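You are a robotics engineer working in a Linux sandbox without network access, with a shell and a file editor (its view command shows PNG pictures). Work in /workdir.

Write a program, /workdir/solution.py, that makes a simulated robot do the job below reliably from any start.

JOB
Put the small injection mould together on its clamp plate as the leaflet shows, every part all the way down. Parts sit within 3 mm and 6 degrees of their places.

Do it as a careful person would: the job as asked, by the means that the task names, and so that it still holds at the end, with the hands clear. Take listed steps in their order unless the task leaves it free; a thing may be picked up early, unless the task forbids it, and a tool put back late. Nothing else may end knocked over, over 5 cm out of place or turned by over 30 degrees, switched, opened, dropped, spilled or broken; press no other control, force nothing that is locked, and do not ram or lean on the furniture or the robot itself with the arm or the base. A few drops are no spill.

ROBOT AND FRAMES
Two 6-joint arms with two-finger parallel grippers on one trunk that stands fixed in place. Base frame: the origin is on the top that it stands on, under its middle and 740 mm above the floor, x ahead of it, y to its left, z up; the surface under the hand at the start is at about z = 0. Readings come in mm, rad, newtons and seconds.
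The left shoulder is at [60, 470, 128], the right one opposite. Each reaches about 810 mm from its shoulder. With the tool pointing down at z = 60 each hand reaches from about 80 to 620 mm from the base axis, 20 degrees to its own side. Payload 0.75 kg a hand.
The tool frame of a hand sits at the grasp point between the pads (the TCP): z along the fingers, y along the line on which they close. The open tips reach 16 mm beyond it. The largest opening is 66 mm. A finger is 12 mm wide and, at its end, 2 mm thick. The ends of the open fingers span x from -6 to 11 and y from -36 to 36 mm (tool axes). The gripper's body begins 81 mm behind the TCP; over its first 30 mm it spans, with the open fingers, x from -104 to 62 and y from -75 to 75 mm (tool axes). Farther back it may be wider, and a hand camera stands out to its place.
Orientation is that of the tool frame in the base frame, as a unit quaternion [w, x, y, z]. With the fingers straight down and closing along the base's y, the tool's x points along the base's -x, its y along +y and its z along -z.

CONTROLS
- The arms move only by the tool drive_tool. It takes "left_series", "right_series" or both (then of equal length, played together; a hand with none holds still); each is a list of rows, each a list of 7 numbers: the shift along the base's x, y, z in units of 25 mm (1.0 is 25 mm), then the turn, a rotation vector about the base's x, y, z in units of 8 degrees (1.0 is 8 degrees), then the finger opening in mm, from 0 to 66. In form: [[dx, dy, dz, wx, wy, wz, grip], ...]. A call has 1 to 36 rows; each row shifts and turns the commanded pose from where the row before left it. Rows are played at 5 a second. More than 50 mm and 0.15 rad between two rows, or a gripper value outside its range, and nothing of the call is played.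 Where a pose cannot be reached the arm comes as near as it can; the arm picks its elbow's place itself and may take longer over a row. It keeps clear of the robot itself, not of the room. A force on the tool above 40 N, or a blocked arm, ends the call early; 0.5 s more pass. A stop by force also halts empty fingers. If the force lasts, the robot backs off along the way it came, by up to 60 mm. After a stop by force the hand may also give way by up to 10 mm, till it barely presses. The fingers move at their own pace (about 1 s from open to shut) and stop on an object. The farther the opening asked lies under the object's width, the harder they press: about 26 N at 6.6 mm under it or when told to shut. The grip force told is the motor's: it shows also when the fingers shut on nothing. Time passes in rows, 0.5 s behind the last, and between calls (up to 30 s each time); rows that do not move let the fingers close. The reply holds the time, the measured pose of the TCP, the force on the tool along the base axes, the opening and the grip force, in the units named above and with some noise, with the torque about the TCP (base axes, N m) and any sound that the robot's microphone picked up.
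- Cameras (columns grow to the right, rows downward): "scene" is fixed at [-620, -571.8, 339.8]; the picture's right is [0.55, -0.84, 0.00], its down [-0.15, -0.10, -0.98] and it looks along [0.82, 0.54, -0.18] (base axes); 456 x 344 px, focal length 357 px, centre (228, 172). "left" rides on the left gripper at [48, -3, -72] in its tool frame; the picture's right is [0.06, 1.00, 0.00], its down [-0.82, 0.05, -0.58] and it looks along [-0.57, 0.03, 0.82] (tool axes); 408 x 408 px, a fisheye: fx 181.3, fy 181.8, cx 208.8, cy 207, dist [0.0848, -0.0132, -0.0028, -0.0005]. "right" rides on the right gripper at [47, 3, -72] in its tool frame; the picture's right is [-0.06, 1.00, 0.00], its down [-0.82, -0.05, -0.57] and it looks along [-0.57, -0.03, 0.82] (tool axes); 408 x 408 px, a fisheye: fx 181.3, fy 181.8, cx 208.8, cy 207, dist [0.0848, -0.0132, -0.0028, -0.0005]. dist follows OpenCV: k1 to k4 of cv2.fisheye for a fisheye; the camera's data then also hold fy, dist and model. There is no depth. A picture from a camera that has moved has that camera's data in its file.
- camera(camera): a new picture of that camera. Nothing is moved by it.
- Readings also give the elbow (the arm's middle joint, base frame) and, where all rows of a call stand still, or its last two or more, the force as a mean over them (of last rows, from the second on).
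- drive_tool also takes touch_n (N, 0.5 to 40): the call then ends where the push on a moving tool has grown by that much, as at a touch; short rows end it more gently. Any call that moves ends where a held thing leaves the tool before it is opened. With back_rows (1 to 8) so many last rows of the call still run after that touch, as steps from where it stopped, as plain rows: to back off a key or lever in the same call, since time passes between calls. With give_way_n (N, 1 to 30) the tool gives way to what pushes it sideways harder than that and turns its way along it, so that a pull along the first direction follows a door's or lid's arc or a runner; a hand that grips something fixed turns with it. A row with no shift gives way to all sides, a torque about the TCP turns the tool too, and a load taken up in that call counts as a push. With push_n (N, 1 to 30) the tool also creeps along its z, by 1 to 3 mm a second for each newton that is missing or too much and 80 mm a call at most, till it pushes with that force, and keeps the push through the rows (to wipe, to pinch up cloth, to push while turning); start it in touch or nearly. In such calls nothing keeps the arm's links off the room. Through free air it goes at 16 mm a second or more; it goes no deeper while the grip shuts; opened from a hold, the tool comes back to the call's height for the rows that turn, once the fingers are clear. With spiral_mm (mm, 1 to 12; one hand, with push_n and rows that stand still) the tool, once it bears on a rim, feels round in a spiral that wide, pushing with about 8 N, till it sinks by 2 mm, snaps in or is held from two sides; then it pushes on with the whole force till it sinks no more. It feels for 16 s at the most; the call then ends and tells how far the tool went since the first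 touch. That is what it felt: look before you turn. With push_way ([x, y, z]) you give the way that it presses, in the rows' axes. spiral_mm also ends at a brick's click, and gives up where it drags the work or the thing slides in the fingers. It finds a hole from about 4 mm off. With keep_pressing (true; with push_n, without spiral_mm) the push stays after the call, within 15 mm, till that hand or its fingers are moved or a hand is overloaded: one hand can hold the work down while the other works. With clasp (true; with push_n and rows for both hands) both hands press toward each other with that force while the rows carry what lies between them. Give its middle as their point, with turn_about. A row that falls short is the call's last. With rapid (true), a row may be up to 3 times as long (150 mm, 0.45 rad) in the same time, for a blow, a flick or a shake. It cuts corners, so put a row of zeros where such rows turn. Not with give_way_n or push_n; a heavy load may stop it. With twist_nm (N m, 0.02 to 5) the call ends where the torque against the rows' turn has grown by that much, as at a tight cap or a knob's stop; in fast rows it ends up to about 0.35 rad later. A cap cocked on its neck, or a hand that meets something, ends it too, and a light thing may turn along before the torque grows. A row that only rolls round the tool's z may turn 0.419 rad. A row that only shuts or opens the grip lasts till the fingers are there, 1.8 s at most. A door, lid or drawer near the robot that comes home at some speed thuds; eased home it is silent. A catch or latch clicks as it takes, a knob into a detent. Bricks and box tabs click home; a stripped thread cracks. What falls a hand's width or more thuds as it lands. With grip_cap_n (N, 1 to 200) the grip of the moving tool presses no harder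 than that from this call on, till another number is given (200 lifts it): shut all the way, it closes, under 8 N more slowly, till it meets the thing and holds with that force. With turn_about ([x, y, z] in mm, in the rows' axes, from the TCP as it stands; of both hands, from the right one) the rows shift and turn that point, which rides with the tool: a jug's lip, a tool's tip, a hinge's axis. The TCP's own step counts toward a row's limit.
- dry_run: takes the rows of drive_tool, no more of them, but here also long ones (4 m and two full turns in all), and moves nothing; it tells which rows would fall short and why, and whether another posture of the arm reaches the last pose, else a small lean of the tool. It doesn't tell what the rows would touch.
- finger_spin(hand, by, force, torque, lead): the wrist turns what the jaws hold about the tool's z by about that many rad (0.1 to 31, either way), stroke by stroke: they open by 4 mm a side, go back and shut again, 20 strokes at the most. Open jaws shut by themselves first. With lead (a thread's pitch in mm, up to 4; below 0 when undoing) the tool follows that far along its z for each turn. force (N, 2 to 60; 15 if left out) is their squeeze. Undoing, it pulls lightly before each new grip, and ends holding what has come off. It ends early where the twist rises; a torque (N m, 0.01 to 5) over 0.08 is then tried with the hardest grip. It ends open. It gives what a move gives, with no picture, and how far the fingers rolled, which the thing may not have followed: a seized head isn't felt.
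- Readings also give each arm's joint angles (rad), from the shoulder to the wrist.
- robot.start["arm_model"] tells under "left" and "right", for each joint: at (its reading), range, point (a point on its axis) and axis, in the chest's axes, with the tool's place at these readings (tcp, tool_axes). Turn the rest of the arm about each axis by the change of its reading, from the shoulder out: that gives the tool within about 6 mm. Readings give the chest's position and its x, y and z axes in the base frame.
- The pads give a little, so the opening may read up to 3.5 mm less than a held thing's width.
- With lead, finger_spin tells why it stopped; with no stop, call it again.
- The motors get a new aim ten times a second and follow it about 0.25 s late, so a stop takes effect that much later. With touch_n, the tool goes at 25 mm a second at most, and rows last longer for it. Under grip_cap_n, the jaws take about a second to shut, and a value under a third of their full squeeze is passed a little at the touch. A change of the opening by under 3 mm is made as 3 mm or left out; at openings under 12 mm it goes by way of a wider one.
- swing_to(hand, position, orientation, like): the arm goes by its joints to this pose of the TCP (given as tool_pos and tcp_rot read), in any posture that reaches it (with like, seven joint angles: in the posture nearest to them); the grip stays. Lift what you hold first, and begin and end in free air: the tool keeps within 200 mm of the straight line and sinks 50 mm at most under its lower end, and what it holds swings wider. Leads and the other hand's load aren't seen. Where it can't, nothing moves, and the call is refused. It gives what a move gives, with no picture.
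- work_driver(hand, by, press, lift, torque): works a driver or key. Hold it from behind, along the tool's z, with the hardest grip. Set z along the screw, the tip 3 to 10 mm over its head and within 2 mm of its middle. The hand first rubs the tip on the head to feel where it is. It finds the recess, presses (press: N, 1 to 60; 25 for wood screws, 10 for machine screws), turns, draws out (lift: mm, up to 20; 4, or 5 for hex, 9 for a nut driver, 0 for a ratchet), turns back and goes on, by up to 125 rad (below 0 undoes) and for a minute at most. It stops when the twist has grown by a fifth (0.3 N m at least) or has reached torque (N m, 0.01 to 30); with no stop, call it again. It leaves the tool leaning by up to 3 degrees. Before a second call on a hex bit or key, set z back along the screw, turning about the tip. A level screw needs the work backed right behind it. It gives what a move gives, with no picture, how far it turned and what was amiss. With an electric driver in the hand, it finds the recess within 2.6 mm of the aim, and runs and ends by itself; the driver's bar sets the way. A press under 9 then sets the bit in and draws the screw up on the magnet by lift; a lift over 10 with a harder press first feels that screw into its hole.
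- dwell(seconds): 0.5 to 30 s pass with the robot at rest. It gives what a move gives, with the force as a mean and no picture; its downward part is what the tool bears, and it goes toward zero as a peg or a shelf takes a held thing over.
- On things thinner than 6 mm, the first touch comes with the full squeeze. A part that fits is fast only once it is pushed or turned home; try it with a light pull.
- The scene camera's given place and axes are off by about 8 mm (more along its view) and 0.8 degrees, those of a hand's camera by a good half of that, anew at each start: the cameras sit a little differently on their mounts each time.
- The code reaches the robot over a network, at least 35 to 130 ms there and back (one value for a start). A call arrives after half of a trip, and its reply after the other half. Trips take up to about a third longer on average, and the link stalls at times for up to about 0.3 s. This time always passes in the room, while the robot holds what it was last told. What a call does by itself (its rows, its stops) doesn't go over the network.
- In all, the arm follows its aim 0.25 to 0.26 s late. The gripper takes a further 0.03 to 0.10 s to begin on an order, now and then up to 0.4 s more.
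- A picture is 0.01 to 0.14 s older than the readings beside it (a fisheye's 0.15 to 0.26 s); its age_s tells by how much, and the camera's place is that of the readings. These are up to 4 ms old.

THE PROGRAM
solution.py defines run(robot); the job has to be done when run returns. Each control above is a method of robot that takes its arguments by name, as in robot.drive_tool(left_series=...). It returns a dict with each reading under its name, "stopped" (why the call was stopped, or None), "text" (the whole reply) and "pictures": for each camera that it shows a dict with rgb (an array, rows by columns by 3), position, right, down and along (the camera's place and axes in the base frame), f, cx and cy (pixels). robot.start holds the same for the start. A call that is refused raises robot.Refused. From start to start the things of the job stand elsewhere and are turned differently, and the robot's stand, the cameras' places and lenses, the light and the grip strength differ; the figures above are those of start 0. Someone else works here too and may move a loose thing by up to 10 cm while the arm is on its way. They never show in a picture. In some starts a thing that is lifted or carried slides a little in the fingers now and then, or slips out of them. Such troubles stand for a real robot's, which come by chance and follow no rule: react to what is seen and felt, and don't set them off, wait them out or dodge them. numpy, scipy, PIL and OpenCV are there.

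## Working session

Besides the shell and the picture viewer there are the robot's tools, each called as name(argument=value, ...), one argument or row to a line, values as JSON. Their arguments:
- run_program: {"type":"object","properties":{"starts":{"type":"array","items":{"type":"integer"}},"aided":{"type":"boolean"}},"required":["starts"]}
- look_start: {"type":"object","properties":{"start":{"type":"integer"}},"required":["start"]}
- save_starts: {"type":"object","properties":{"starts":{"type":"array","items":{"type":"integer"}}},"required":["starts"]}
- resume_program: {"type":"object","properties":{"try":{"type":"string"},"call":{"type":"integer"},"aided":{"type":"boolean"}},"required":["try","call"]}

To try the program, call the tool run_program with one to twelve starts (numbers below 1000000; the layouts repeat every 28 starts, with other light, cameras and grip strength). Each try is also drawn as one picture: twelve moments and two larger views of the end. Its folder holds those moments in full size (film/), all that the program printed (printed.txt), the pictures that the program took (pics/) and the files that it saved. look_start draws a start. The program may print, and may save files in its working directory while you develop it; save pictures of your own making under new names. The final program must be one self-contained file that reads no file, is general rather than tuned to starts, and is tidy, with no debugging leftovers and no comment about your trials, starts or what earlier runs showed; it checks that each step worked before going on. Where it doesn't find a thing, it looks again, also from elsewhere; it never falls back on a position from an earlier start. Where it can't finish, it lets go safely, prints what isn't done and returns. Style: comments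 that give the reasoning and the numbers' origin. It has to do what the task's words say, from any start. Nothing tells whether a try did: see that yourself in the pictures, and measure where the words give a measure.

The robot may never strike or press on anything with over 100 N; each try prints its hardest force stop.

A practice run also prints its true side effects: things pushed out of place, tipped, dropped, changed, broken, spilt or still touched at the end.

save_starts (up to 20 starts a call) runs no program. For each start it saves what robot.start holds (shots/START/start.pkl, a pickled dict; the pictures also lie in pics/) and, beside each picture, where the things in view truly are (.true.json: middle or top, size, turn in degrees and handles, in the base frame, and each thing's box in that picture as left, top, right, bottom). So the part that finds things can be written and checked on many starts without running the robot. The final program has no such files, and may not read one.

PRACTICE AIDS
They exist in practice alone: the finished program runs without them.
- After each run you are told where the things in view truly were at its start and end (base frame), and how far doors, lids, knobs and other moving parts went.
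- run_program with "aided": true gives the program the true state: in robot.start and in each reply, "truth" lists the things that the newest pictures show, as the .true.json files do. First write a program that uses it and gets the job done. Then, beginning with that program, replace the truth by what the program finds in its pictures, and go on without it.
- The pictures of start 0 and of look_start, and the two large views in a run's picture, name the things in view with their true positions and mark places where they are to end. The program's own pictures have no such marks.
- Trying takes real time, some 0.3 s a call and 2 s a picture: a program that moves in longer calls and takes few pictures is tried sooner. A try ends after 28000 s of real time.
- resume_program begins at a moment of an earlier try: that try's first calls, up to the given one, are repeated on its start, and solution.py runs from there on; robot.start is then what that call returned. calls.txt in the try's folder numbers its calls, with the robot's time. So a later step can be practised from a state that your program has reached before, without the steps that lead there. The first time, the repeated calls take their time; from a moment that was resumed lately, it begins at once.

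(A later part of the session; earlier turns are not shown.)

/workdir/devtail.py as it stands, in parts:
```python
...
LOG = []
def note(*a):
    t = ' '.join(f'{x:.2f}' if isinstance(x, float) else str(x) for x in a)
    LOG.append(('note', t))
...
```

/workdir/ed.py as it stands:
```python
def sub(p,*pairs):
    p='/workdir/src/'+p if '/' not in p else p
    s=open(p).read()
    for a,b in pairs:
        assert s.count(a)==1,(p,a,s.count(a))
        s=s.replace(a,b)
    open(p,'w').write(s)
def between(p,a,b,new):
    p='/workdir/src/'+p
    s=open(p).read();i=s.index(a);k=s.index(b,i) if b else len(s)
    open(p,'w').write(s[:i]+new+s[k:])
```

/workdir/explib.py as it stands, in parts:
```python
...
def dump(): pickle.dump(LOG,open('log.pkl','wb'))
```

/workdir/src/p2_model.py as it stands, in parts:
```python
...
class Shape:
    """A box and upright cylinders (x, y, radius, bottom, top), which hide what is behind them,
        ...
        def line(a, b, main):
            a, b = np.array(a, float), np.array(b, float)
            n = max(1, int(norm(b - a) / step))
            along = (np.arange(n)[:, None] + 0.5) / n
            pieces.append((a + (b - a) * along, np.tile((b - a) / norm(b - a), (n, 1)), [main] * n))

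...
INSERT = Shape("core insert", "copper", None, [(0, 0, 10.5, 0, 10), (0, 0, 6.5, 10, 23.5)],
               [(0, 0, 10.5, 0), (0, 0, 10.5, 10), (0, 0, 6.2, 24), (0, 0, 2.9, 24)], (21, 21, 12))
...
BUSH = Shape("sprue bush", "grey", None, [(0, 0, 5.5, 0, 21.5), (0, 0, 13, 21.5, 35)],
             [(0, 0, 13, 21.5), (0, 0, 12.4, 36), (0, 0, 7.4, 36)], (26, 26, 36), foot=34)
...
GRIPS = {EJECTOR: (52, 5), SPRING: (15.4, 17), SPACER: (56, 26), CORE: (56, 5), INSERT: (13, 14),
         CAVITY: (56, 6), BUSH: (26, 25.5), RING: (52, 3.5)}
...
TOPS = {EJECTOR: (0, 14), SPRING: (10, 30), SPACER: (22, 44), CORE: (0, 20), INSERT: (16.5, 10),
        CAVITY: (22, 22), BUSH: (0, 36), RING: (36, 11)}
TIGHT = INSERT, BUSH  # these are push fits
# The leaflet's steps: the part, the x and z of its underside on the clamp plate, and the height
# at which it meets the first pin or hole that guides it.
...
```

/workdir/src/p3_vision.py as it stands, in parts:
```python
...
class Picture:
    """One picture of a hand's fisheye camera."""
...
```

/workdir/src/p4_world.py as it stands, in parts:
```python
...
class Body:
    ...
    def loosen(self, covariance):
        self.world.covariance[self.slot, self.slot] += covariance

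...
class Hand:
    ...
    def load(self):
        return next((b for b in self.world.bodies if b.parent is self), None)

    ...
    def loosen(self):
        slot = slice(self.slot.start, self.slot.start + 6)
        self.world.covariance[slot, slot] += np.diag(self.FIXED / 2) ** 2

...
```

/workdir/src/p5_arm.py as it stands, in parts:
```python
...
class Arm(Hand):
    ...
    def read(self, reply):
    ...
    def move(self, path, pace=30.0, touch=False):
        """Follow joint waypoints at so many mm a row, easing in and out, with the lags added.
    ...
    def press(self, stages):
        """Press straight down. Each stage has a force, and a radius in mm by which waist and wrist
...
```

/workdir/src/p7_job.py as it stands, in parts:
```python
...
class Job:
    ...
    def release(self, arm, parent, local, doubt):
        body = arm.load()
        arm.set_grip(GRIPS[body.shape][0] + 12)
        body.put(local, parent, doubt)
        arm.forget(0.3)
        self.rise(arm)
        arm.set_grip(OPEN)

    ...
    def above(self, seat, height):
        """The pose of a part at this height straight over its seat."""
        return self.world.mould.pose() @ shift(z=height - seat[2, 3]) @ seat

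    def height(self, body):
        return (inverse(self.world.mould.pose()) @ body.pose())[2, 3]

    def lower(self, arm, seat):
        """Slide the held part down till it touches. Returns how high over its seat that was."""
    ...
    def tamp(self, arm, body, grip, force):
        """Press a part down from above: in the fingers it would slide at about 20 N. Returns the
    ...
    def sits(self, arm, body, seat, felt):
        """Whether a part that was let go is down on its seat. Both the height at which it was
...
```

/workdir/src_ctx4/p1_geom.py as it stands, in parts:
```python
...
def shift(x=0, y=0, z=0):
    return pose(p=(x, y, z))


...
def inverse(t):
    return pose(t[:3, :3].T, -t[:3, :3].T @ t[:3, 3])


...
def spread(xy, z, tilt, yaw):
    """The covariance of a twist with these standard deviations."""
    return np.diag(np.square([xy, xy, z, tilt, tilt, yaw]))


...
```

```bash
cd /workdir && cat src/p7*.py devtail.py mk.sh ed.py sm.py rawlib.py
```

```text
# ---------------------------------------------------------------------------------------------
# The job
# ---------------------------------------------------------------------------------------------

# Where a hand's camera goes to look for things: x, y toward the arm's own side, z.
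VIEWS = [(150, 80, 330), (130, 280, 330), (170, 170, 260), (90, 220, 260), (230, 280, 280)]


def lever_of(shape):
    """How far from a part's middle a wrong turn of it begins to matter."""
    return {EJECTOR: 17, SPACER: 12}.get(shape, 8 if shape.round else 62)


class Job:
    def __init__(self, robot):
        self.world = World()
        self.arms = [Arm(robot, self.world, name) for name in SIDE]
        self.busy = list(self.arms)  # the arms that are not parked
        for arm in self.arms:
            self.world.see_fingers(arm, Picture(robot.start["pictures"][arm.name]), arm.gap)

    # Getting about

    def go(self, arm, tool):
        """Bring the tool to a pose above the work."""
        if not arm.synced:
            arm.sync()
        goal = arm.reaches(tool, -0.04)
        if goal is None:
            raise Failed("a pose is out of reach")
        if not arm.move(route(arm, goal), 25 if arm.load() else 40):
            raise Failed("the arm was stopped on its way")

    def rise(self, arm):
        """Straight up until the fingertips, or what they hold, are over all that stands about."""
        lowest = arm.load().pose()[2, 3] if arm.load() else apply(arm.pose(), 16 * Z)[2]
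        if lowest < OVER - 5 and not arm.move(arm.line(shift(z=TRAVEL - lowest) @ arm.pose()), 14):
            raise Failed("the arm was stopped on its way up")

    def park(self, arm):
        side = SIDE[arm.name]
        self.rise(arm)
        self.go(arm, pose(hand_down(-side * 30 * DEG), (250, side * 480, 290)))
        self.busy.remove(arm)

    def take_turn(self, arm):
        """Only one arm is out at a time. It begins with its fingers open."""
        for other in list(self.busy):
            if other is not arm:
                self.park(other)
        self.busy = [arm]
        self.rise(arm)
        if arm.grip < OPEN:
            arm.set_grip(OPEN)

    # Finding things

    def view(self, arm, x, y, z):
        """Look from a place of the camera, with the fingers toward the other arm."""
        self.take_turn(arm)
        self.go(arm, pose(hand_down(-SIDE[arm.name] * 90 * DEG), (x, y, z)) @ shift(*-arm.nominal_mount[:3, 3]))
        return arm.look()

    def survey(self):
        for arm in self.arms[::-1]:
            self.park(arm)
        for arm in self.arms:
            for x, y, z in VIEWS[:2]:
                self.view(arm, x, SIDE[arm.name] * y, z)

    def find(self, shape):
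        """The bodies of a shape that are yet to be fitted, after looking from place to place
        until there is one."""
        bodies = [b for b in self.world.bodies if b.shape is shape]
        views = [(arm, x, SIDE[arm.name] * y, z) for arm in self.arms for x, y, z in VIEWS]
        last = [b.pose()[:2, 3] for b in bodies if b.known()]
        if last:
            views.sort(key=lambda view: norm(last[0] - view[1:3]))
        while True:
            found = [b for b in bodies if b.known() and not b.lost and not (b.parent and b.parent.lost)]
            if found:
                return found
            if not views:
                raise Failed(f"no {shape.name} is to be seen")
            self.view(*views.pop(0))

    def plan(self, shape, seat):
        """Choose the arm, the part, the grips for taking and for putting, and a spot on the table
        if the part has to go by way of one, since no arm gets it to the seat in one go."""
        self.find(self.world.mould.shape)
        bodies, seat = self.find(shape), self.world.mould.pose() @ seat
        options = [(*best_plan(arm, body, body.pose(), seat), arm, body, None)
                   for body in bodies for arm in self.arms]
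        if min(option[0] for option in options) > 30:
            body = bodies[0]
            for spot in free_spots(self.world, body, (seat[:2, 3] + body.pose()[:2, 3]) / 2)[:12:3]:
                onward = min(best_plan(arm, body, spot, seat)[0] for arm in self.arms)
                for arm in self.arms:
                    cost, take, put = best_plan(arm, body, body.pose(), spot)
                    options.append((cost + onward + 15, take, put, arm, body, spot))
        cost, *plan = min(options, key=lambda option: option[0] + (option[3] not in self.busy))
        if cost > 300:
            raise Failed(f"there is no way to carry the {shape.name}")
        return plan

    # Handling a part

    def grasp(self, arm, body, grip):
        """Close the fingers on a part, after two looks at it on the way down."""
        (width, tips), carried, planned = GRIPS[body.shape], inverse(grip), body.pose()
        self.take_turn(arm)

        def check():
            if body not in arm.look() or norm(body.pose()[:2, 3] - planned[:2, 3]) > 12:
                raise Failed(f"the {body.shape.name} is not where it was")

        self.go(arm, shift(z=max(TRAVEL - planned[2, 3], 45)) @ planned @ grip)
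        check()
        arm.grip = min(OPEN, width + 16)
        arm.move(arm.line(shift(z=45) @ body.pose() @ grip), 20)
        check()
        lever = 8 if body.shape.round else 30
        if body.shape.outline[2] - tips > 6:
            arm.line_up(carried, shift(z=body.shape.outline[2] - tips) @ body.pose(), lever, 1.5)
        arm.line_up(carried, body.pose(), lever, 2.0)
        for _ in range(3):
            height = arm.correction(carried, body.pose(), lever)[1]
            if height < 1.5 or not arm.move(arm.sunk(carried, height), 4, touch=True):
                break
        note("pick off", to_twist(inverse(body.pose()) @ arm.pose() @ carried) * (1, 1, 1, 57, 57, 57))
        arm.set_grip(0)
        if abs(arm.gap + 1.5 - width) > 3.5:
            arm.set_grip(width + 16)
            raise Failed(f"the fingers missed the {body.shape.name}")
        # Closing has centred the part between the pads.
        local = inverse(arm.pose()) @ body.pose()
        local[1, 3] = 0
        body.put(local, arm, np.zeros((6, 6)))
        self.let_slide(body, (1.5, 0.6, 1.5, 0.02, 0.025, 0.02))
        arm.forget(0.3)

    @staticmethod
    def let_slide(body, by):
        """Allow for a held part's having moved between the pads by this much, in tool axes."""
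        a = adjoint(inverse(body.local) @ shift(*PAD))
        body.loosen(a @ np.diag(np.square(by)) @ a.T)

    def measure(self, arm):
        """Look, and make sure of how the held part sits. Returns all that is seen."""
        body = arm.load()
        for slide in (0.3, 0.2, 0.3, 0.004, 0.008, 0.004), (3, 0.3, 3, 0.01, 0.08, 0.01), (7, 0.3, 6, 0.02, 0.2, 0.02):
            if arm.gap < GRIPS[body.shape][0] - 7:
                break
            self.let_slide(body, slide)
            seen = arm.look()
            if body in seen:
                return seen
        raise Failed(f"the {body.shape.name} doesn't show in the hand")

    def release(self, arm, parent, local, doubt):
        body = arm.load()
        arm.set_grip(GRIPS[body.shape][0] + 12)
        body.put(local, parent, doubt)
        arm.forget(0.3)
        self.rise(arm)
        arm.set_grip(OPEN)

    def set_down(self, arm, spot):
        """Put the held part on the table. Returns False if something is in the way."""
        body = arm.load()
        tool = spot @ inverse(body.local)
        self.rise(arm)
        self.go(arm, shift(z=TRAVEL) @ tool)
        for _ in range(2):
            arm.move(arm.line(shift(z=-6) @ tool), 5, touch=True)
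            here = body.pose()
            if here[2, 3] < 5:
                break
        else:
            return False
        self.release(arm, None, flat(*here[:2, 3], yaw_of(here)), ON_TABLE + spread(2, 0, 0, 0.03))
        return True

    def empty_hands(self):
        """After a failed step: put down what is held, and note what has fallen."""
        for arm in self.arms:
            body = arm.load()
            if body and arm.gap < GRIPS[body.shape][0] - 7:
                here = body.pose()
                body.put(flat(*here[:2, 3], yaw_of(here)), None, ON_TABLE + spread(2, 0, 0, 0.03))
                body.lost = True
            elif body:
                side, grip = SIDE[arm.name], inverse(body.local)
                spots = [spot @ flat(0, 0, turned) for spot in free_spots(self.world, body, (170, side * 200))[:40:4]
                         for turned in (0, np.pi / 2, -np.pi / 2)]
                spots.sort(key=lambda spot: stand_cost(arm, spot, body.shape, grip, OPEN, TRAVEL, [body]))
                if not any(self.set_down(arm, spot) for spot in spots[:12:4]):
                    raise Failed(f"there is no room to put the {body.shape.name} down")

    def thread(self, arm, seat, meets):
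        """Bring the held part over its seat and onto its pins or into its hole. Returns whether
        it went on."""
        body, mould = arm.load(), self.world.mould
        lever = lever_of(body.shape)

        def over():
            q = arm.reaches(self.above(seat, OVER) @ inverse(body.local), -0.04)
            if q is None:
                raise Failed("the seat is out of reach")
            return q

        # A held plate hides the mould, so that is measured from beside it. From there only the
        # waist and the last joint turn, which leaves the other joints' errors as they are.
        planned = mould.pose()
        self.rise(arm)
        self.go(arm, arm.pose(vantage(arm, over(), mould)))
        note("vantage", self.world.share_from(arm, arm.q, mould), (arm.q - over())[[0, 5]] / DEG)
        if mould not in self.measure(arm) or norm(mould.pose()[:2, 3] - planned[:2, 3]) > 20:
            raise Failed("the clamp plate is not where it was")
        arm.move([np.r_[over()[0], arm.q[1:5], over()[5]]], 20)
        if meets < 100:
            arm.line_up(body.local, self.above(seat, OVER - 8), lever, 3.0)
            self.measure(arm)
        arm.line_up(body.local, self.above(seat, meets), lever, 1.5)
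        self.measure(arm)
        miss = arm.line_up(body.local, self.above(seat, meets), lever, 0.5)
        note("miss", miss, "height", self.height(body) - meets)
        # The shoulder alone runs truest, and the first millimetres are the ones that count.
        # The arm gives about 1 mm for each N, so a part that misses bears on the pin with 10 N.
        for depth in 8, 11:
            free = arm.move(arm.sunk(body.local, self.height(body) - meets + depth), 4, touch=True)
            note("engaged", free, self.height(body) - meets)
            if self.height(body) < meets - 4.5:
                return True
        return False

    def above(self, seat, height):
        """The pose of a part at this height straight over its seat."""
        return self.world.mould.pose() @ shift(z=height - seat[2, 3]) @ seat

    def height(self, body):
        return (inverse(self.world.mould.pose()) @ body.pose())[2, 3]

    def lower(self, arm, seat):
        """Slide the held part down till it touches. Returns how high over its seat that was."""
        body = arm.load()
        for again in True, True, False:
            free = arm.move(arm.line(self.above(seat, seat[2, 3] - 8) @ inverse(body.local)), 5, touch=True)
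            high = self.height(body) - seat[2, 3]
            note("lowered", not free, high)
            if high < (13 if body.shape in TIGHT else 3) or not again:
                return high
            # It binds on its pins: set it straight, with a shake.
            change = arm.correction(body.local, self.above(seat, self.height(body)), lever_of(body.shape),
                                    (SHOULDER, ELBOW))[0]
            arm.nudge(np.where(HEAVY, 0, change + 1e-6))

    def tamp(self, arm, body, grip, force):
        """Press a part down from above: in the fingers it would slide at about 20 N. Returns the
        height at which it is felt afterwards."""
        opening, top = TOPS[body.shape]
        carried = inverse(shift(z=top - GRIPS[body.shape][1]) @ grip)
        arm.grip = opening
        self.go(arm, shift(z=max(20, TRAVEL - self.height(body) - top)) @ body.pose() @ inverse(carried))
        if body.shape.height > top:
            arm.line_up(carried, shift(z=body.shape.height - top) @ body.pose(), 8, 0.6)
        arm.line_up(carried, body.pose(), 8, 1.0)
        arm.move(arm.sunk(carried, arm.correction(carried, body.pose(), 8)[1] + 3), 4, touch=True)
        note("pressed", (inverse(self.world.mould.pose()) @ arm.pose() @ carried)[2, 3])
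        arm.press(force)
        felt = (inverse(self.world.mould.pose()) @ arm.pose() @ carried)[2, 3]
        note("pressed", felt)
        arm.forget(0.5)
        self.take_turn(arm)
        return felt

    def sits(self, arm, body, seat, felt):
        """Whether a part that was let go is down on its seat. Both the height at which it was
        felt and the one that is seen may be 2 mm off, and 3 mm and 6 degrees are allowed."""
        mould, shown = self.world.mould, False
        for slant in 0.7, 0.45:
            body.put(shift(z=np.clip(felt, 3, 20)) @ seat, mould, spread(0.9 if body.shape is SPRING else 0.4, 5, 0.3 / body.shape.radius, 0.01))
            arm.move([vantage(arm, arm.q, body, slant)])
            if body in arm.look() and body.support > 0.6:
                shown, off = True, to_twist(inverse(seat) @ body.local)
                note("verify", off * (1, 1, 1, 57, 57, 57), body.support)
                if norm(off[:2]) < 2.5 and abs(off[2]) < (4 if felt < 2.5 else 2) and norm(off[3:5]) < 4 * DEG:
                    return True
        if not shown:
            body.put(shift(z=felt) @ seat, mould, spread(0.5, 2, 0.02, 0.01))
        return not shown and abs(felt) < 2.5

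    def place(self, arm, grip, seat, meets):
        """Take the held part to its seat, let go, and make sure that it is all the way down."""
        body, mould = arm.load(), self.world.mould
        # The part keeps its turn in the hand; a round one is taken to have the planned turn.
        facing = yaw_of(grip @ body.local)
        seat = seat @ flat(0, 0, facing if body.shape.round else np.pi * round(facing / np.pi))
        grip = flat(0, 0, -yaw_of(seat)) @ grip
        if not any(self.thread(arm, seat, meets) for _ in range(3)):
            raise Failed(f"the {body.shape.name} doesn't go on")
        felt = self.lower(arm, seat)
        # A push fit takes up to 25 N, and at 40 N the robot stops by itself.
        forces = [31, 31, 27]
        if body.shape is INSERT:
            # The grip keeps it upright. If it slides, the fingertips come down on its flange.
            arm.press(27)
            felt = self.height(body) - seat[2, 3] + GRIPS[INSERT][1] - TOPS[INSERT][1]
            note("pressed", felt)
        elif body.shape is BUSH:
            felt = max(felt, 0) + 4  # it will have slid in the fingers
        self.release(arm, mould, shift(z=felt) @ seat, spread(0.4, 2, 0.01, 0.01))
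        if body.shape is BUSH:
            felt = self.tamp(arm, body, grip, forces.pop()) - seat[2, 3]
        while not self.sits(arm, body, seat, felt):
            if not forces:
                raise Failed(f"the {body.shape.name} is not all the way down")
            felt = self.tamp(arm, body, grip, forces.pop()) - seat[2, 3]
        self.world.bodies.remove(body)
        mould.shape.parts.append((body.shape, seat[:3, 3]))

    def fit_part(self, shape, x, z, meets):
        seat, reason = shift(x, 0, z), "it was only moved nearer"
        for _ in range(8):
            try:
                take, put, arm, body, spot = self.plan(shape, seat)
                self.grasp(arm, body, take)
                self.rise(arm)
                self.measure(arm)
                if spot is None:
                    return self.place(arm, put, seat, meets)
                self.set_down(arm, spot @ flat(0, 0, yaw_of(put @ body.local)))
            except Failed as failure:
                reason = failure
                note("FAILED", failure)
            self.empty_hands()
        raise Failed(reason)


def run(robot):
    job = Job(robot)
    try:
        job.survey()
        for step in STEPS:
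            job.fit_part(*step)
    except Failed as failure:
        left = ", ".join(step[0].name for step in STEPS[len(job.world.mould.shape.parts) - 1:])
        print(f"Not done: {left} ({failure}).")
    for arm in list(job.busy):
        job.park(arm)


# ---- development harness ----
import pickle, traceback, time
np.set_printoptions(precision=2, suppress=True, linewidth=200)
LOG = []
def note(*a):
    t = ' '.join(f'{x:.2f}' if isinstance(x, float) else str(x) for x in a)
    LOG.append(('note', t))
class Spy:
    def __init__(s, r): s.r = r; s.start = r.start; s.Refused = r.Refused; s.n = 0; LOG.append(('start', dict(r.start)))
    def __getattr__(s, k):
        def f(**kw):
            try: r = getattr(s.r, k)(**kw); s.n += 1
            except s.r.Refused as e: note('REFUSED', s.n, k, e); raise
            LOG.append(('call', k, kw, dict(r), s.n))
            odd = [x for x in r['text'].split('\n') if not x.startswith(('time_s', 'left_', 'right_', 'chest', 'left joints allow', 'right joints allow', 'stops so far'))]
            if k != 'camera' and (odd or r['stopped']) and 'changed by as much as was asked' not in str(r['stopped']): note('ODD', s.n, r['stopped'], odd)
            return r
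        return f
def _wrap(cls, name, fn):
    old = getattr(cls, name)
    def new(self, *a, **k):
        out = old(self, *a, **k); fn(self, out, *a, **k); return out
    setattr(cls, name, new)
FITS = {}
_wrap(World, 'fit_widely', lambda w, f, hand, pic, body, *a, **k: FITS.__setitem__(body, f))
def _look(arm, seen):
    w = arm.world; cam = arm.camera.pose()
    n = [e for e in LOG if e[0] == 'call'][-1][4]
    LOG.append(('state', n, arm.name, cam, arm.camera.local.copy(), arm.gap, [(b.shape.name, b.pose() if b.known() else None, b.lost, b in seen) for b in w.bodies], arm.errors.copy(), len(w.mould.shape.parts)))
    note('  look', n, arm.name[0], ' '.join(f"{b.shape.name[:2]+b.shape.name.split()[-1][:2]}{'' if b in seen else '?'}:{f.support:.2f}/{f.surprise:.1f}" for b, f in FITS.items() if f.seen >= (16 if f.share > .25 else 70) and b.shape is not None and b.shape.name != 'fingers'))
    FITS.clear()
    for b in w.bodies:
        if b.parent is arm: note('    held', b.local[:3, 3], rotvec(b.local[:3, :3] @ b.held0[:3, :3].T) / DEG, 'gap', arm.gap)
_wrap(Arm, 'look', _look)
_wrap(Body, 'put', lambda b, o, local, *a: setattr(b, 'held0', local))
_wrap(Arm, 'move', lambda arm, o, path, *a, **k: LOG.append(('move', arm.name, np.array(path)[-1], arm.q.copy(), arm.aim.copy(), arm.lag.copy(), a)))
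_wrap(Job, 'plan', lambda j, p, shape, seat: note('PLAN', shape.name, seat[0, 3], p[2].name, 'RELAY' if p[4] is not None else '', 'pitch', float(np.arccos(-p[0][2, 2]) / DEG), 'at', p[3].pose()[:2, 3], 'clamp', j.world.mould.pose()[:2, 3]))
_run = run
def run(robot):
    try: _run(Spy(robot))
    except Exception: note(traceback.format_exc()); print(traceback.format_exc()[-600:])
    finally:
        pickle.dump(LOG, open('log.pkl', 'wb'))
        open('notes.txt', 'w').write('\n'.join(e[1] for e in LOG if e[0] == 'note') + '\n')
#!/bin/bash
cd /workdir; cat src/p[0-9]*.py > solution.py; [ "$1" = final ] || cat devtail.py >> solution.py; python3 -c "import solution"
def sub(p,*pairs):
    p='/workdir/src/'+p if '/' not in p else p
    s=open(p).read()
    for a,b in pairs:
        assert s.count(a)==1,(p,a,s.count(a))
        s=s.replace(a,b)
    open(p,'w').write(s)
def between(p,a,b,new):
    p='/workdir/src/'+p
    s=open(p).read();i=s.index(a);k=s.index(b,i) if b else len(s)
    open(p,'w').write(s[:i]+new+s[k:])
"""one line per placed part"""
import sys,re,glob
for pat in sys.argv[1:]:
  for run in sorted(glob.glob(f'runs/{pat}*')):
    print('==',run[5:]);line=''
    for l in open(run+'/notes.txt'):
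        l=l.rstrip();w=l.split()
        if not w or l.startswith('  '): continue
        num=lambda s:[float(x) for x in re.findall(r'-?\d+\.?\d*',s)]
        if w[0]=='PLAN':
            if line: print(line)
            m=re.match(r'PLAN (\w+) (\w+).*? (-?\d+)\.00 (\w+) (RELAY)? ?pitch (\d+)',l);line=f'{m[1][:4]}{m[2][:2]} {m[4][0]}{m[6]}{m[5] or ""}'
        elif w[0]=='pick': v=num(l);line+=f' pk({v[0]:.0f},{v[1]:.0f},{v[2]:.0f})'
        elif w[0]=='vantage': v=num(l);line+=f' V{100*v[0]:.0f}'+(f'[{v[1]:.0f},{v[2]:.0f}]' if abs(v[1])+abs(v[2])>4 else '')
        elif w[0]=='miss': v=num(l);line+=f' m{v[0]:.1f}/{v[1]:.0f}'
        elif w[0]=='engaged': line+=f' e{"" if w[1]=="True" else "T"}{float(w[2]):.0f}'
        elif w[0]=='lowered': line+=f' l{"T" if w[1]=="True" else ""}{float(w[2]):.1f}'
        elif w[0]=="pressed": line+=f" p{float(w[1]):.1f}"
        elif w[0]=='verify': v=num(l);line+=f' v({v[0]:.1f},{v[1]:.1f},{v[2]:.1f};{max(abs(v[3]),abs(v[4])):.1f};{100*v[6]:.0f})'
        elif w[0]=='ODD': line+=' !'+w[1]+('F' if 'passed its limit' in l else 'SLIP' if 'left the tool' in l else l[8:150])
        else: line+=' | '+l[:170]
    print(line)

def rawarm(robot,name,grip):
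    np.set_printoptions(precision=1,suppress=True,linewidth=200)
    a=Arm.__new__(Arm);a.robot=robot;a.name=name;a.errors=np.zeros(12);a.read(robot.start);a.grip=grip;a.aim=a.q.copy();a.synced=False
    a.lag=np.array([[-3, 0, -3, -3, -3, -3], [3, 12, 13, 3, 5, 3]]) / 1000
    old=a.read
    def read(r): a.force=np.array(r[name+'_force']);old(r)
    a.read=read;a.sync();return a
def show(a,t,word='insert'):
    tr=[(x['centre'],x['foot_top_z'],x['tilt']) for x in a.robot.camera(camera=a.name)['truth'] if word in x['name'] and x['centre'][2]>60]
    print(t,a.pose()[:3,3],a.force,a.gap,tr)
```

```bash
cd /workdir && ls runs | tr '\n' ' ' && grep -l "left the tool" runs/*/notes.txt; python3 sm.py 019_start57 | tail -8; ls runs/019_start57 runs/019_start57/film; cat calls.py
```

```text
002_start1 004_start0 005_start0 006_start0 007_start0 008_start18 009_start28 009_start29 009_start30 009_start31 009_start32 009_start33 009_start34 009_start35 009_start36 009_start37 009_start38 009_start39 010_start2 011_start2 011_start3 012_start2 012_start3 013_start12 013_start2 013_start3 013_start6 014_start2 014_start6 015_start12 015_start18 015_start29 015_start3 016_start3 017_start3 018_start12 018_start18 018_start29 018_start3 019_start57 019_start60 019_start61 019_start65 019_start69 019_start72 020_start57 021_start57 runs/018_start3/notes.txt
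runs/019_start57/notes.txt
retusp l8 pk(-0,-1,1) V97 m0.4/14 e-10 l-1.1 v(-0.1,-0.1,2.6;1.1;72)
spacbl r0 pk(-0,-1,1) V77 m0.5/3 e-10 l0.9 v(0.1,-0.1,0.2;0.2;78)
spacbl r0 pk(-1,0,-0) V57[-6,29] m0.9/6 e-7 lT2.1
corepl r0 pk(0,0,1) V64[-15,0] m0.4/4 e-10 lT1.2 v(-0.1,-0.3,0.9;0.0;98)
corein l0 pk(3,-1,1) V73 m0.4/7 e-7 lT5.1 p9.1 v(0.0,-0.0,9.1;2.1;70) p78.8 !217F p78.8 v(0.1,-0.1,9.3;1.2;66) v(-0.0,-0.0,9.6;0.9;73) p79.7 !232F p80.4 v(-0.1,-0.1,8.2;2.0;70) v(0.0,-0.0,8.6;2.0;70) p78.8 !252F p78.8 v(0.1,-0.1,8.9;2.0;71) v(-0.1,-0.0,9.3;1.3;80) | FAILED the core insert is not all the way down
corein l0 pk(1,1,1) V76 m0.2/5 e-7 l2.3 !282F p-1.4 v(0.1,0.0,-1.5;0.6;87)
corein l0 pk(-0,0,-1) V94 m0.1/9 e-12 l7.2 !308F p1.5 v(-0.0,-0.0,0.6;0.6;62)
cavipl l0 pk(-1,-1,1) !326SLIP | FAILED the arm was stopped on its way | FAILED no cavity plate is to be seen | FAILED no cavity plate is to be seen | FAILED no cavity plate is to be seen | FAILED no cavity plate is to be seen | FAILED no cavity plate is to be seen | FAILED no cavity plate is to be seen | FAILED no cavity plate is to be seen
runs/019_start57:
calls.txt
film
film.png
log.pkl
notes.txt
pics
printed.txt
solution.py

runs/019_start57/film:
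00_0s.png
01_45s.png
02_86s.png
03_110s.png
04_158s.png
05_234s.png
06_327s.png
07_455s.png
08_629s.png
09_739s.png
10_871s.png
11_1020s.png
from dv import *
LG=pickle.load(open(f'runs/{sys.argv[1]}/log.pkl','rb'));a,b=map(int,sys.argv[2:4]);n=0
for e in LG:
    if e[0]=='call':
        n=e[4]
        if a<=n<=b and e[1]!='camera':
            r=e[3];kw=e[2];h='left' if 'left_series' in kw or kw.get('hand')=='left' else 'right';q=unsign(h,r[h+'_joint angles'])
            print(n,e[1][:5],{k:v for k,v in kw.items() if k in('push_n','touch_n')},r[h+'_tool_pos'],'pitch %.0f'%((q[1]+q[2]+q[4]-np.pi)*1e3),r[h+'_force'],r[h+'_finger_gap'],r[h+'_grip_force'],'STOP' if r['stopped'] else '')
        if a<=n<=b and e[1]=='camera':
            print(n,'cam',[(t['name'][:9],t['centre'],t.get('tilt')) for t in e[3].get('truth',[]) if len(sys.argv)>4 and sys.argv[4] in t['name']])
    if e[0]=='note' and a<=n<=b and not e[1].startswith('  look'): print('      ',e[1][:100])
```

```bash
cd /workdir && python3 sm.py 019 | grep -E "==|corein|sprubu" | cut -c1-260; cat t12.py; cat dv.py
```

```text
== 019_start57
corein l0 pk(3,-1,1) V73 m0.4/7 e-7 lT5.1 p9.1 v(0.0,-0.0,9.1;2.1;70) p78.8 !217F p78.8 v(0.1,-0.1,9.3;1.2;66) v(-0.0,-0.0,9.6;0.9;73) p79.7 !232F p80.4 v(-0.1,-0.1,8.2;2.0;70) v(0.0,-0.0,8.6;2.0;70) p78.8 !252F p78.8 v(0.1,-0.1,8.9;2.0;71) v(-0.1,-0.0,9.3;1.3
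corein l0 pk(1,1,1) V76 m0.2/5 e-7 l2.3 !282F p-1.4 v(0.1,0.0,-1.5;0.6;87)
corein l0 pk(-0,0,-1) V94 m0.1/9 e-12 l7.2 !308F p1.5 v(-0.0,-0.0,0.6;0.6;62)
== 019_start60
corein l0 | FAILED the core insert is not where it was
corein l0 pk(-1,-0,1) V95 m0.3/8 e-8 lT3.7 p7.8 v(0.1,0.0,7.9;1.5;75) v(0.0,-0.0,8.8;1.4;73) p78.0 p77.9 v(0.0,-0.0,8.2;1.5;67) v(-0.0,0.0,8.6;1.3;75) p78.3 !237F p79.0 v(0.0,-0.1,8.7;0.7;69) v(0.0,0.0,8.9;1.3;75) p78.1 !253F p78.2 v(0.1,-0.1,8.3;1.2;70) v(0.0
corein l0 pk(0,0,1) V92 m0.2/8 e-8 l3.8 p7.6 v(-0.0,0.0,6.4;1.1;69) v(-0.1,0.0,6.4;1.3;70) p77.5 p69.5 v(-0.1,0.0,0.4;0.4;68)
corein l8 pk(1,0,-0) V95 m0.3/6 e-9 l2.5 p-0.1 v(-0.1,0.0,0.4;0.6;66)
sprubu l0 pk(0,-1,-0) V92 m0.5/10 e-5 l4.9 p88.0 !397F p79.4 v(-0.1,-0.1,-2.2;1.8;89)
== 019_start61
corein r8 pk(2,-0,1) V88 m0.5/8 e-7 l3.2 p-0.2 v(-0.0,-0.0,-1.2;0.2;79)
corein r0 | FAILED the core insert is not where it was
corein r0 | FAILED the core insert is not where it was
corein r0 pk(-0,2,1) V74 m0.3/7 e-5 l-0.3 p-0.9 v(-0.1,-0.1,0.0;1.4;79)
sprubu r8 pk(0,0,0) V74 m0.4/8 e-5 l12.7 p95.1 !301F p81.2 v(0.0,-0.1,-0.3;0.9;71)
== 019_start65
corein r0 pk(2,-0,-0) V93 m0.4/6 e-7 lT7.2 p11.6 v(-0.0,-0.0,8.7;1.3;74) v(-0.0,-0.0,9.3;1.8;78) p79.8 p79.8 v(-0.1,0.1,5.7;1.7;77) v(-0.1,-0.1,6.8;3.1;69) p78.9 !225F p78.9 v(-0.0,0.0,8.5;1.6;71) v(-0.1,-0.0,8.7;2.8;75) p79.3 !239F p79.5 v(-0.0,-0.0,8.5;1.8;7
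corein r0 pk(0,1,1) V89 m0.2/7 e-7 lT4.9 p8.9 v(-0.1,0.1,8.0;1.7;76) v(-0.1,0.0,7.0;2.1;74) p79.5 p79.5 v(0.0,-0.1,5.9;0.3;85) v(0.1,-0.1,1.9;1.6;62)
corein r0 pk(-0,0,0) V66 m0.1/6 e-8 lT0.7 p2.0 v(0.0,-0.1,1.4;0.7;62)
sprubu r0 pk(-2,-0,1) V88 m0.3/7 e-5 l-1.2 p82.8 !386F p81.2 v(-0.1,0.1,-1.9;2.1;90)
== 019_start69
corein l0 pk(1,1,-1) V63 m0.2/7 e-9 l8.8 p9.7 v(0.1,-0.1,7.9;2.4;76) p78.8 p71.5 v(-0.1,0.1,-0.6;0.8;64)
corein l8 pk(0,-1,1) V77 m0.4/6 e-9 l3.8 p-0.9 v(-0.0,0.0,0.4;0.7;77)
sprubu l0 pk(-1,-1,1) V78 m0.1/7 e-4 e-6 l0.1 p84.3 !301F p80.6 v(0.1,0.1,0.1;1.9;75)
== 019_start72
corein l0 pk(0,-2,0) V65 m0.2/6 e-6 lT2.1 p0.7 v(-0.0,0.1,0.5;1.0;78)
corein r16 pk(2,0,-0) V69 m0.4/7 e-9 l7.7 p2.3 v(0.1,-0.1,0.5;1.7;80)
sprubu r16 | FAILED the sprue bush is not where it was
sprubu r16 pk(0,1,1) V62 m0.5/12 e-5 l13.7 l8.0 p92.1 !304F p82.7 v(-0.2,0.0,-2.0;2.4;81)
from dv import *
for run in sorted(sum([glob.glob(f'runs/{p}*') for p in sys.argv[1:]],[])):
    LG=pickle.load(open(run+'/log.pkl','rb'));on=False;line='';prev=None
    for e in LG:
        if e[0]=='note' and e[1].startswith('PLAN'):
            if line: print(line)
            on='insert' in e[1];line=(run[-7:]+' '+e[1][16:40]) if on else ''
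        if not on: continue
        if e[0]=='call' and e[1]=='camera':
            ts=[t for t in e[3]['truth'] if 'insert' in t['name'] and t['centre'][2]>60]
            cur=' '.join(f"{t['centre'][2]-12:.0f}/{t['tilt']}°" for t in sorted(ts,key=lambda t:t['centre'][1]))
            if cur and cur!=prev and not any(t['centre'][2]>125 for t in ts): line+=f' [{e[4]}: {cur}]'
            prev=cur
        if e[0]=='note' and e[1].startswith(('lowered','pressed')): line+=' '+e[1][0]+e[1].split()[-1][:-1]
import pickle,sys,time,glob,numpy as np,cv2
src=''.join(open(f).read() for f in sorted(glob.glob('/workdir/src/p[0-9]*.py')))
exec(compile(src,'sol','exec'),globals())
np.set_printoptions(precision=2,suppress=True,linewidth=170)
def unsign(h,q):
    q=np.array(q,float)[[0,1,3,4,5,6]]
    return q*([-1,1,1,-1,1,-1] if h=='left' else 1)
def overlay(w,hand,pic,sc=2,box=None,bodies=None,mask=True):
    im=pic.rgb[:,:,::-1].copy()
    if mask: im[~pic.free]=im[~pic.free]*.8+(0,0,30)
    im=cv2.resize(im.astype(np.uint8),None,fx=sc,fy=sc,interpolation=cv2.INTER_CUBIC)
    cam=hand.camera.pose()
    for b in bodies or w.bodies:
        if not b.known(): continue
        f=Fit.__new__(Fit);f.pose=inverse(cam)@b.pose()
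        oth=[(o.shape,inverse(o.pose())@cam,.4) for o in w.bodies if o is not b and o.known() and not o.lost]
        for u in in_view(pic,b.shape,f.pose,oth)[1]: cv2.circle(im,tuple(((u+.5)*sc*16-8).round().astype(int)),11,(0,0,255) if b.lost else (0,255,0),-1,cv2.LINE_AA,4)
    if box: im=im[int(box[1]*sc):int(box[3]*sc),int(box[0]*sc):int(box[2]*sc)]
    return im
def mont(ims,nc,out='/workdir/v/a.png'):
    ims=list(ims)
    while len(ims)%nc: ims.append(ims[0]*0)
    cv2.imwrite(out,np.vstack([np.hstack(ims[i:i+nc]) for i in range(0,len(ims),nc)]))
def errs(w,truth):
    out=[]
    for b in w.bodies:
        if not b.known(): out.append(b.shape.name[:6]+' ??');continue
        T=b.pose();c=[t for t in truth if t['name'].endswith(b.shape.name)]
        if not c: continue
        t=min(c,key=lambda t:norm(np.array(t['centre'][:2])-T[:2,3]));d=T[:2,3]-t['centre'][:2]
        out.append(f"{b.shape.name[:6]}{'!' if b.lost else ''} {d[0]:.0f},{d[1]:.0f}"+('' if b.shape.round else f",{wrap(yaw_of(T)/DEG-t['yaw'],180 if b.shape is not BLOCK else 360):.0f}"))
    return '; '.join(out)
```

```bash
cd /workdir && python3 - <<'E'
from ed import *
between('p7_job.py','    def lower(self','    def tamp(self','''    def lower(self, arm, seat):
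        """Slide the held part down till it touches. Returns how high over its seat it is felt."""
        body = arm.load()
        # An insert is only set into the mouth of its pocket: pushed hard there, it cocks and jams.
        stop = 7 if body.shape is INSERT else -8
        arm.move(arm.line(self.above(seat, seat[2, 3] + stop) @ inverse(body.local)), 5, touch=True)
        note("lowered", False, self.height(body) - seat[2, 3])
        if body.shape is BUSH:
            return max(self.height(body) - seat[2, 3], 0) + 5  # it will have slid in the fingers
        if body.shape is INSERT:
            # The grip keeps it upright. It slides till the fingertips come down on its flange.
            arm.press(WRIGGLE + [(19, 4), (27, 0)])
            return self.height(body) - seat[2, 3] + GRIPS[INSERT][1] - TOPS[INSERT][1]
        if self.height(body) - seat[2, 3] > 3:
            arm.press(WRIGGLE)
        return self.height(body) - seat[2, 3]

''')
sub('p7_job.py',
('arm.press(force)','arm.press([(force, 0)])'),
('''

def lever_of(''','''# Light pushes (N) with a sway (mm), under which a part that binds works its way down.
WRIGGLE = [(6, 6), (12, 6)]


def lever_of('''),
('''        mould, shown = self.world.mould, False
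        for slant in 0.7, 0.45:
''','''        mould, shown = self.world.mould, False
        if felt > 4.5:
            return False
        for slant in 0.7, 0.45:
'''),
('''        # A push fit takes up to 25 N, and at 40 N the robot stops by itself.
        forces = [31, 31, 27]
        if body.shape is INSERT:
            # The grip keeps it upright. If it slides, the fingertips come down on its flange.
            arm.press(27)
            felt = self.height(body) - seat[2, 3] + GRIPS[INSERT][1] - TOPS[INSERT][1]
            note("pressed", felt)
        elif body.shape is BUSH:
            felt = max(felt, 0) + 4  # it will have slid in the fingers
        self.release(arm, mould, shift(z=felt) @ seat, spread(0.4, 2, 0.01, 0.01))
        if body.shape is BUSH:
            felt = self.tamp(arm, body, grip, forces.pop()) - seat[2, 3]
        while not self.sits(arm, body, seat, felt):
            if not forces:
''','''        note("pressed", felt)
        self.release(arm, mould, shift(z=felt) @ seat, spread(0.4, 2, 0.01, 0.01))
        mould.loosen(spread(1.0, 0, 0, 0.01))  # it is light enough to be pushed along
        # A push fit takes up to 25 N, and at 40 N the robot stops by itself.
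        forces = [31, 31, 27]
        while not self.sits(arm, body, seat, felt):
            # An insert that has jammed in the mouth of its pocket only comes free upward.
            if not forces or body.shape is INSERT and felt > 6:
'''))
sub('p2_model.py',('TIGHT = INSERT, BUSH  # these are push fits\n',''))
s=open('devtail.py').read()
s=s.replace("_run = run\n","""import io
def _names(): return {id(v): k for k, v in globals().items() if isinstance(v, (Shape, type)) and getattr(v, '__module__', __name__) == Shape.__module__}
def snap(job, why):
    names = _names()
    class P(pickle.Pickler):
        def persistent_id(s, o):
            if id(o) in names: return names[id(o)]
            if isinstance(o, Spy): return '_robot'
            if isinstance(o, Picture): return '_picture'
    f = io.BytesIO(); P(f, 4).dump(job)
    LOG.append(('snap', job.arms[0].robot.n, why, f.getvalue()))
def unsnap(data, robot, picture):
    class U(pickle.Unpickler):
        def persistent_load(s, k): return robot if k == '_robot' else picture if k == '_picture' else globals()[k]
    return U(io.BytesIO(data)).load()
def _before(cls, name):
    old = getattr(cls, name)
    def new(self, *a, **k): snap(self, name); return old(self, *a, **k)
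    setattr(cls, name, new)
_before(Job, 'plan'); _before(Job, 'empty_hands')
def resumed(robot, runname, call):
    L = pickle.load(open(f'/workdir/runs/{runname}/log.pkl', 'rb'))
    e = [e for e in L if e[0] == 'snap' and e[1] == call][0]
    pic = [e[3]['pictures'] for e in L if e[0] == 'call' and e[1] == 'camera'][-1]
    job = unsnap(e[3], robot, Picture(list(pic.values())[0])); robot.n = call
    return job
_run = run
""")
open('devtail.py','w').write(s)
E
grep -n TIGHT src/*.py; ./mk.sh
```

```text
(no output)
```

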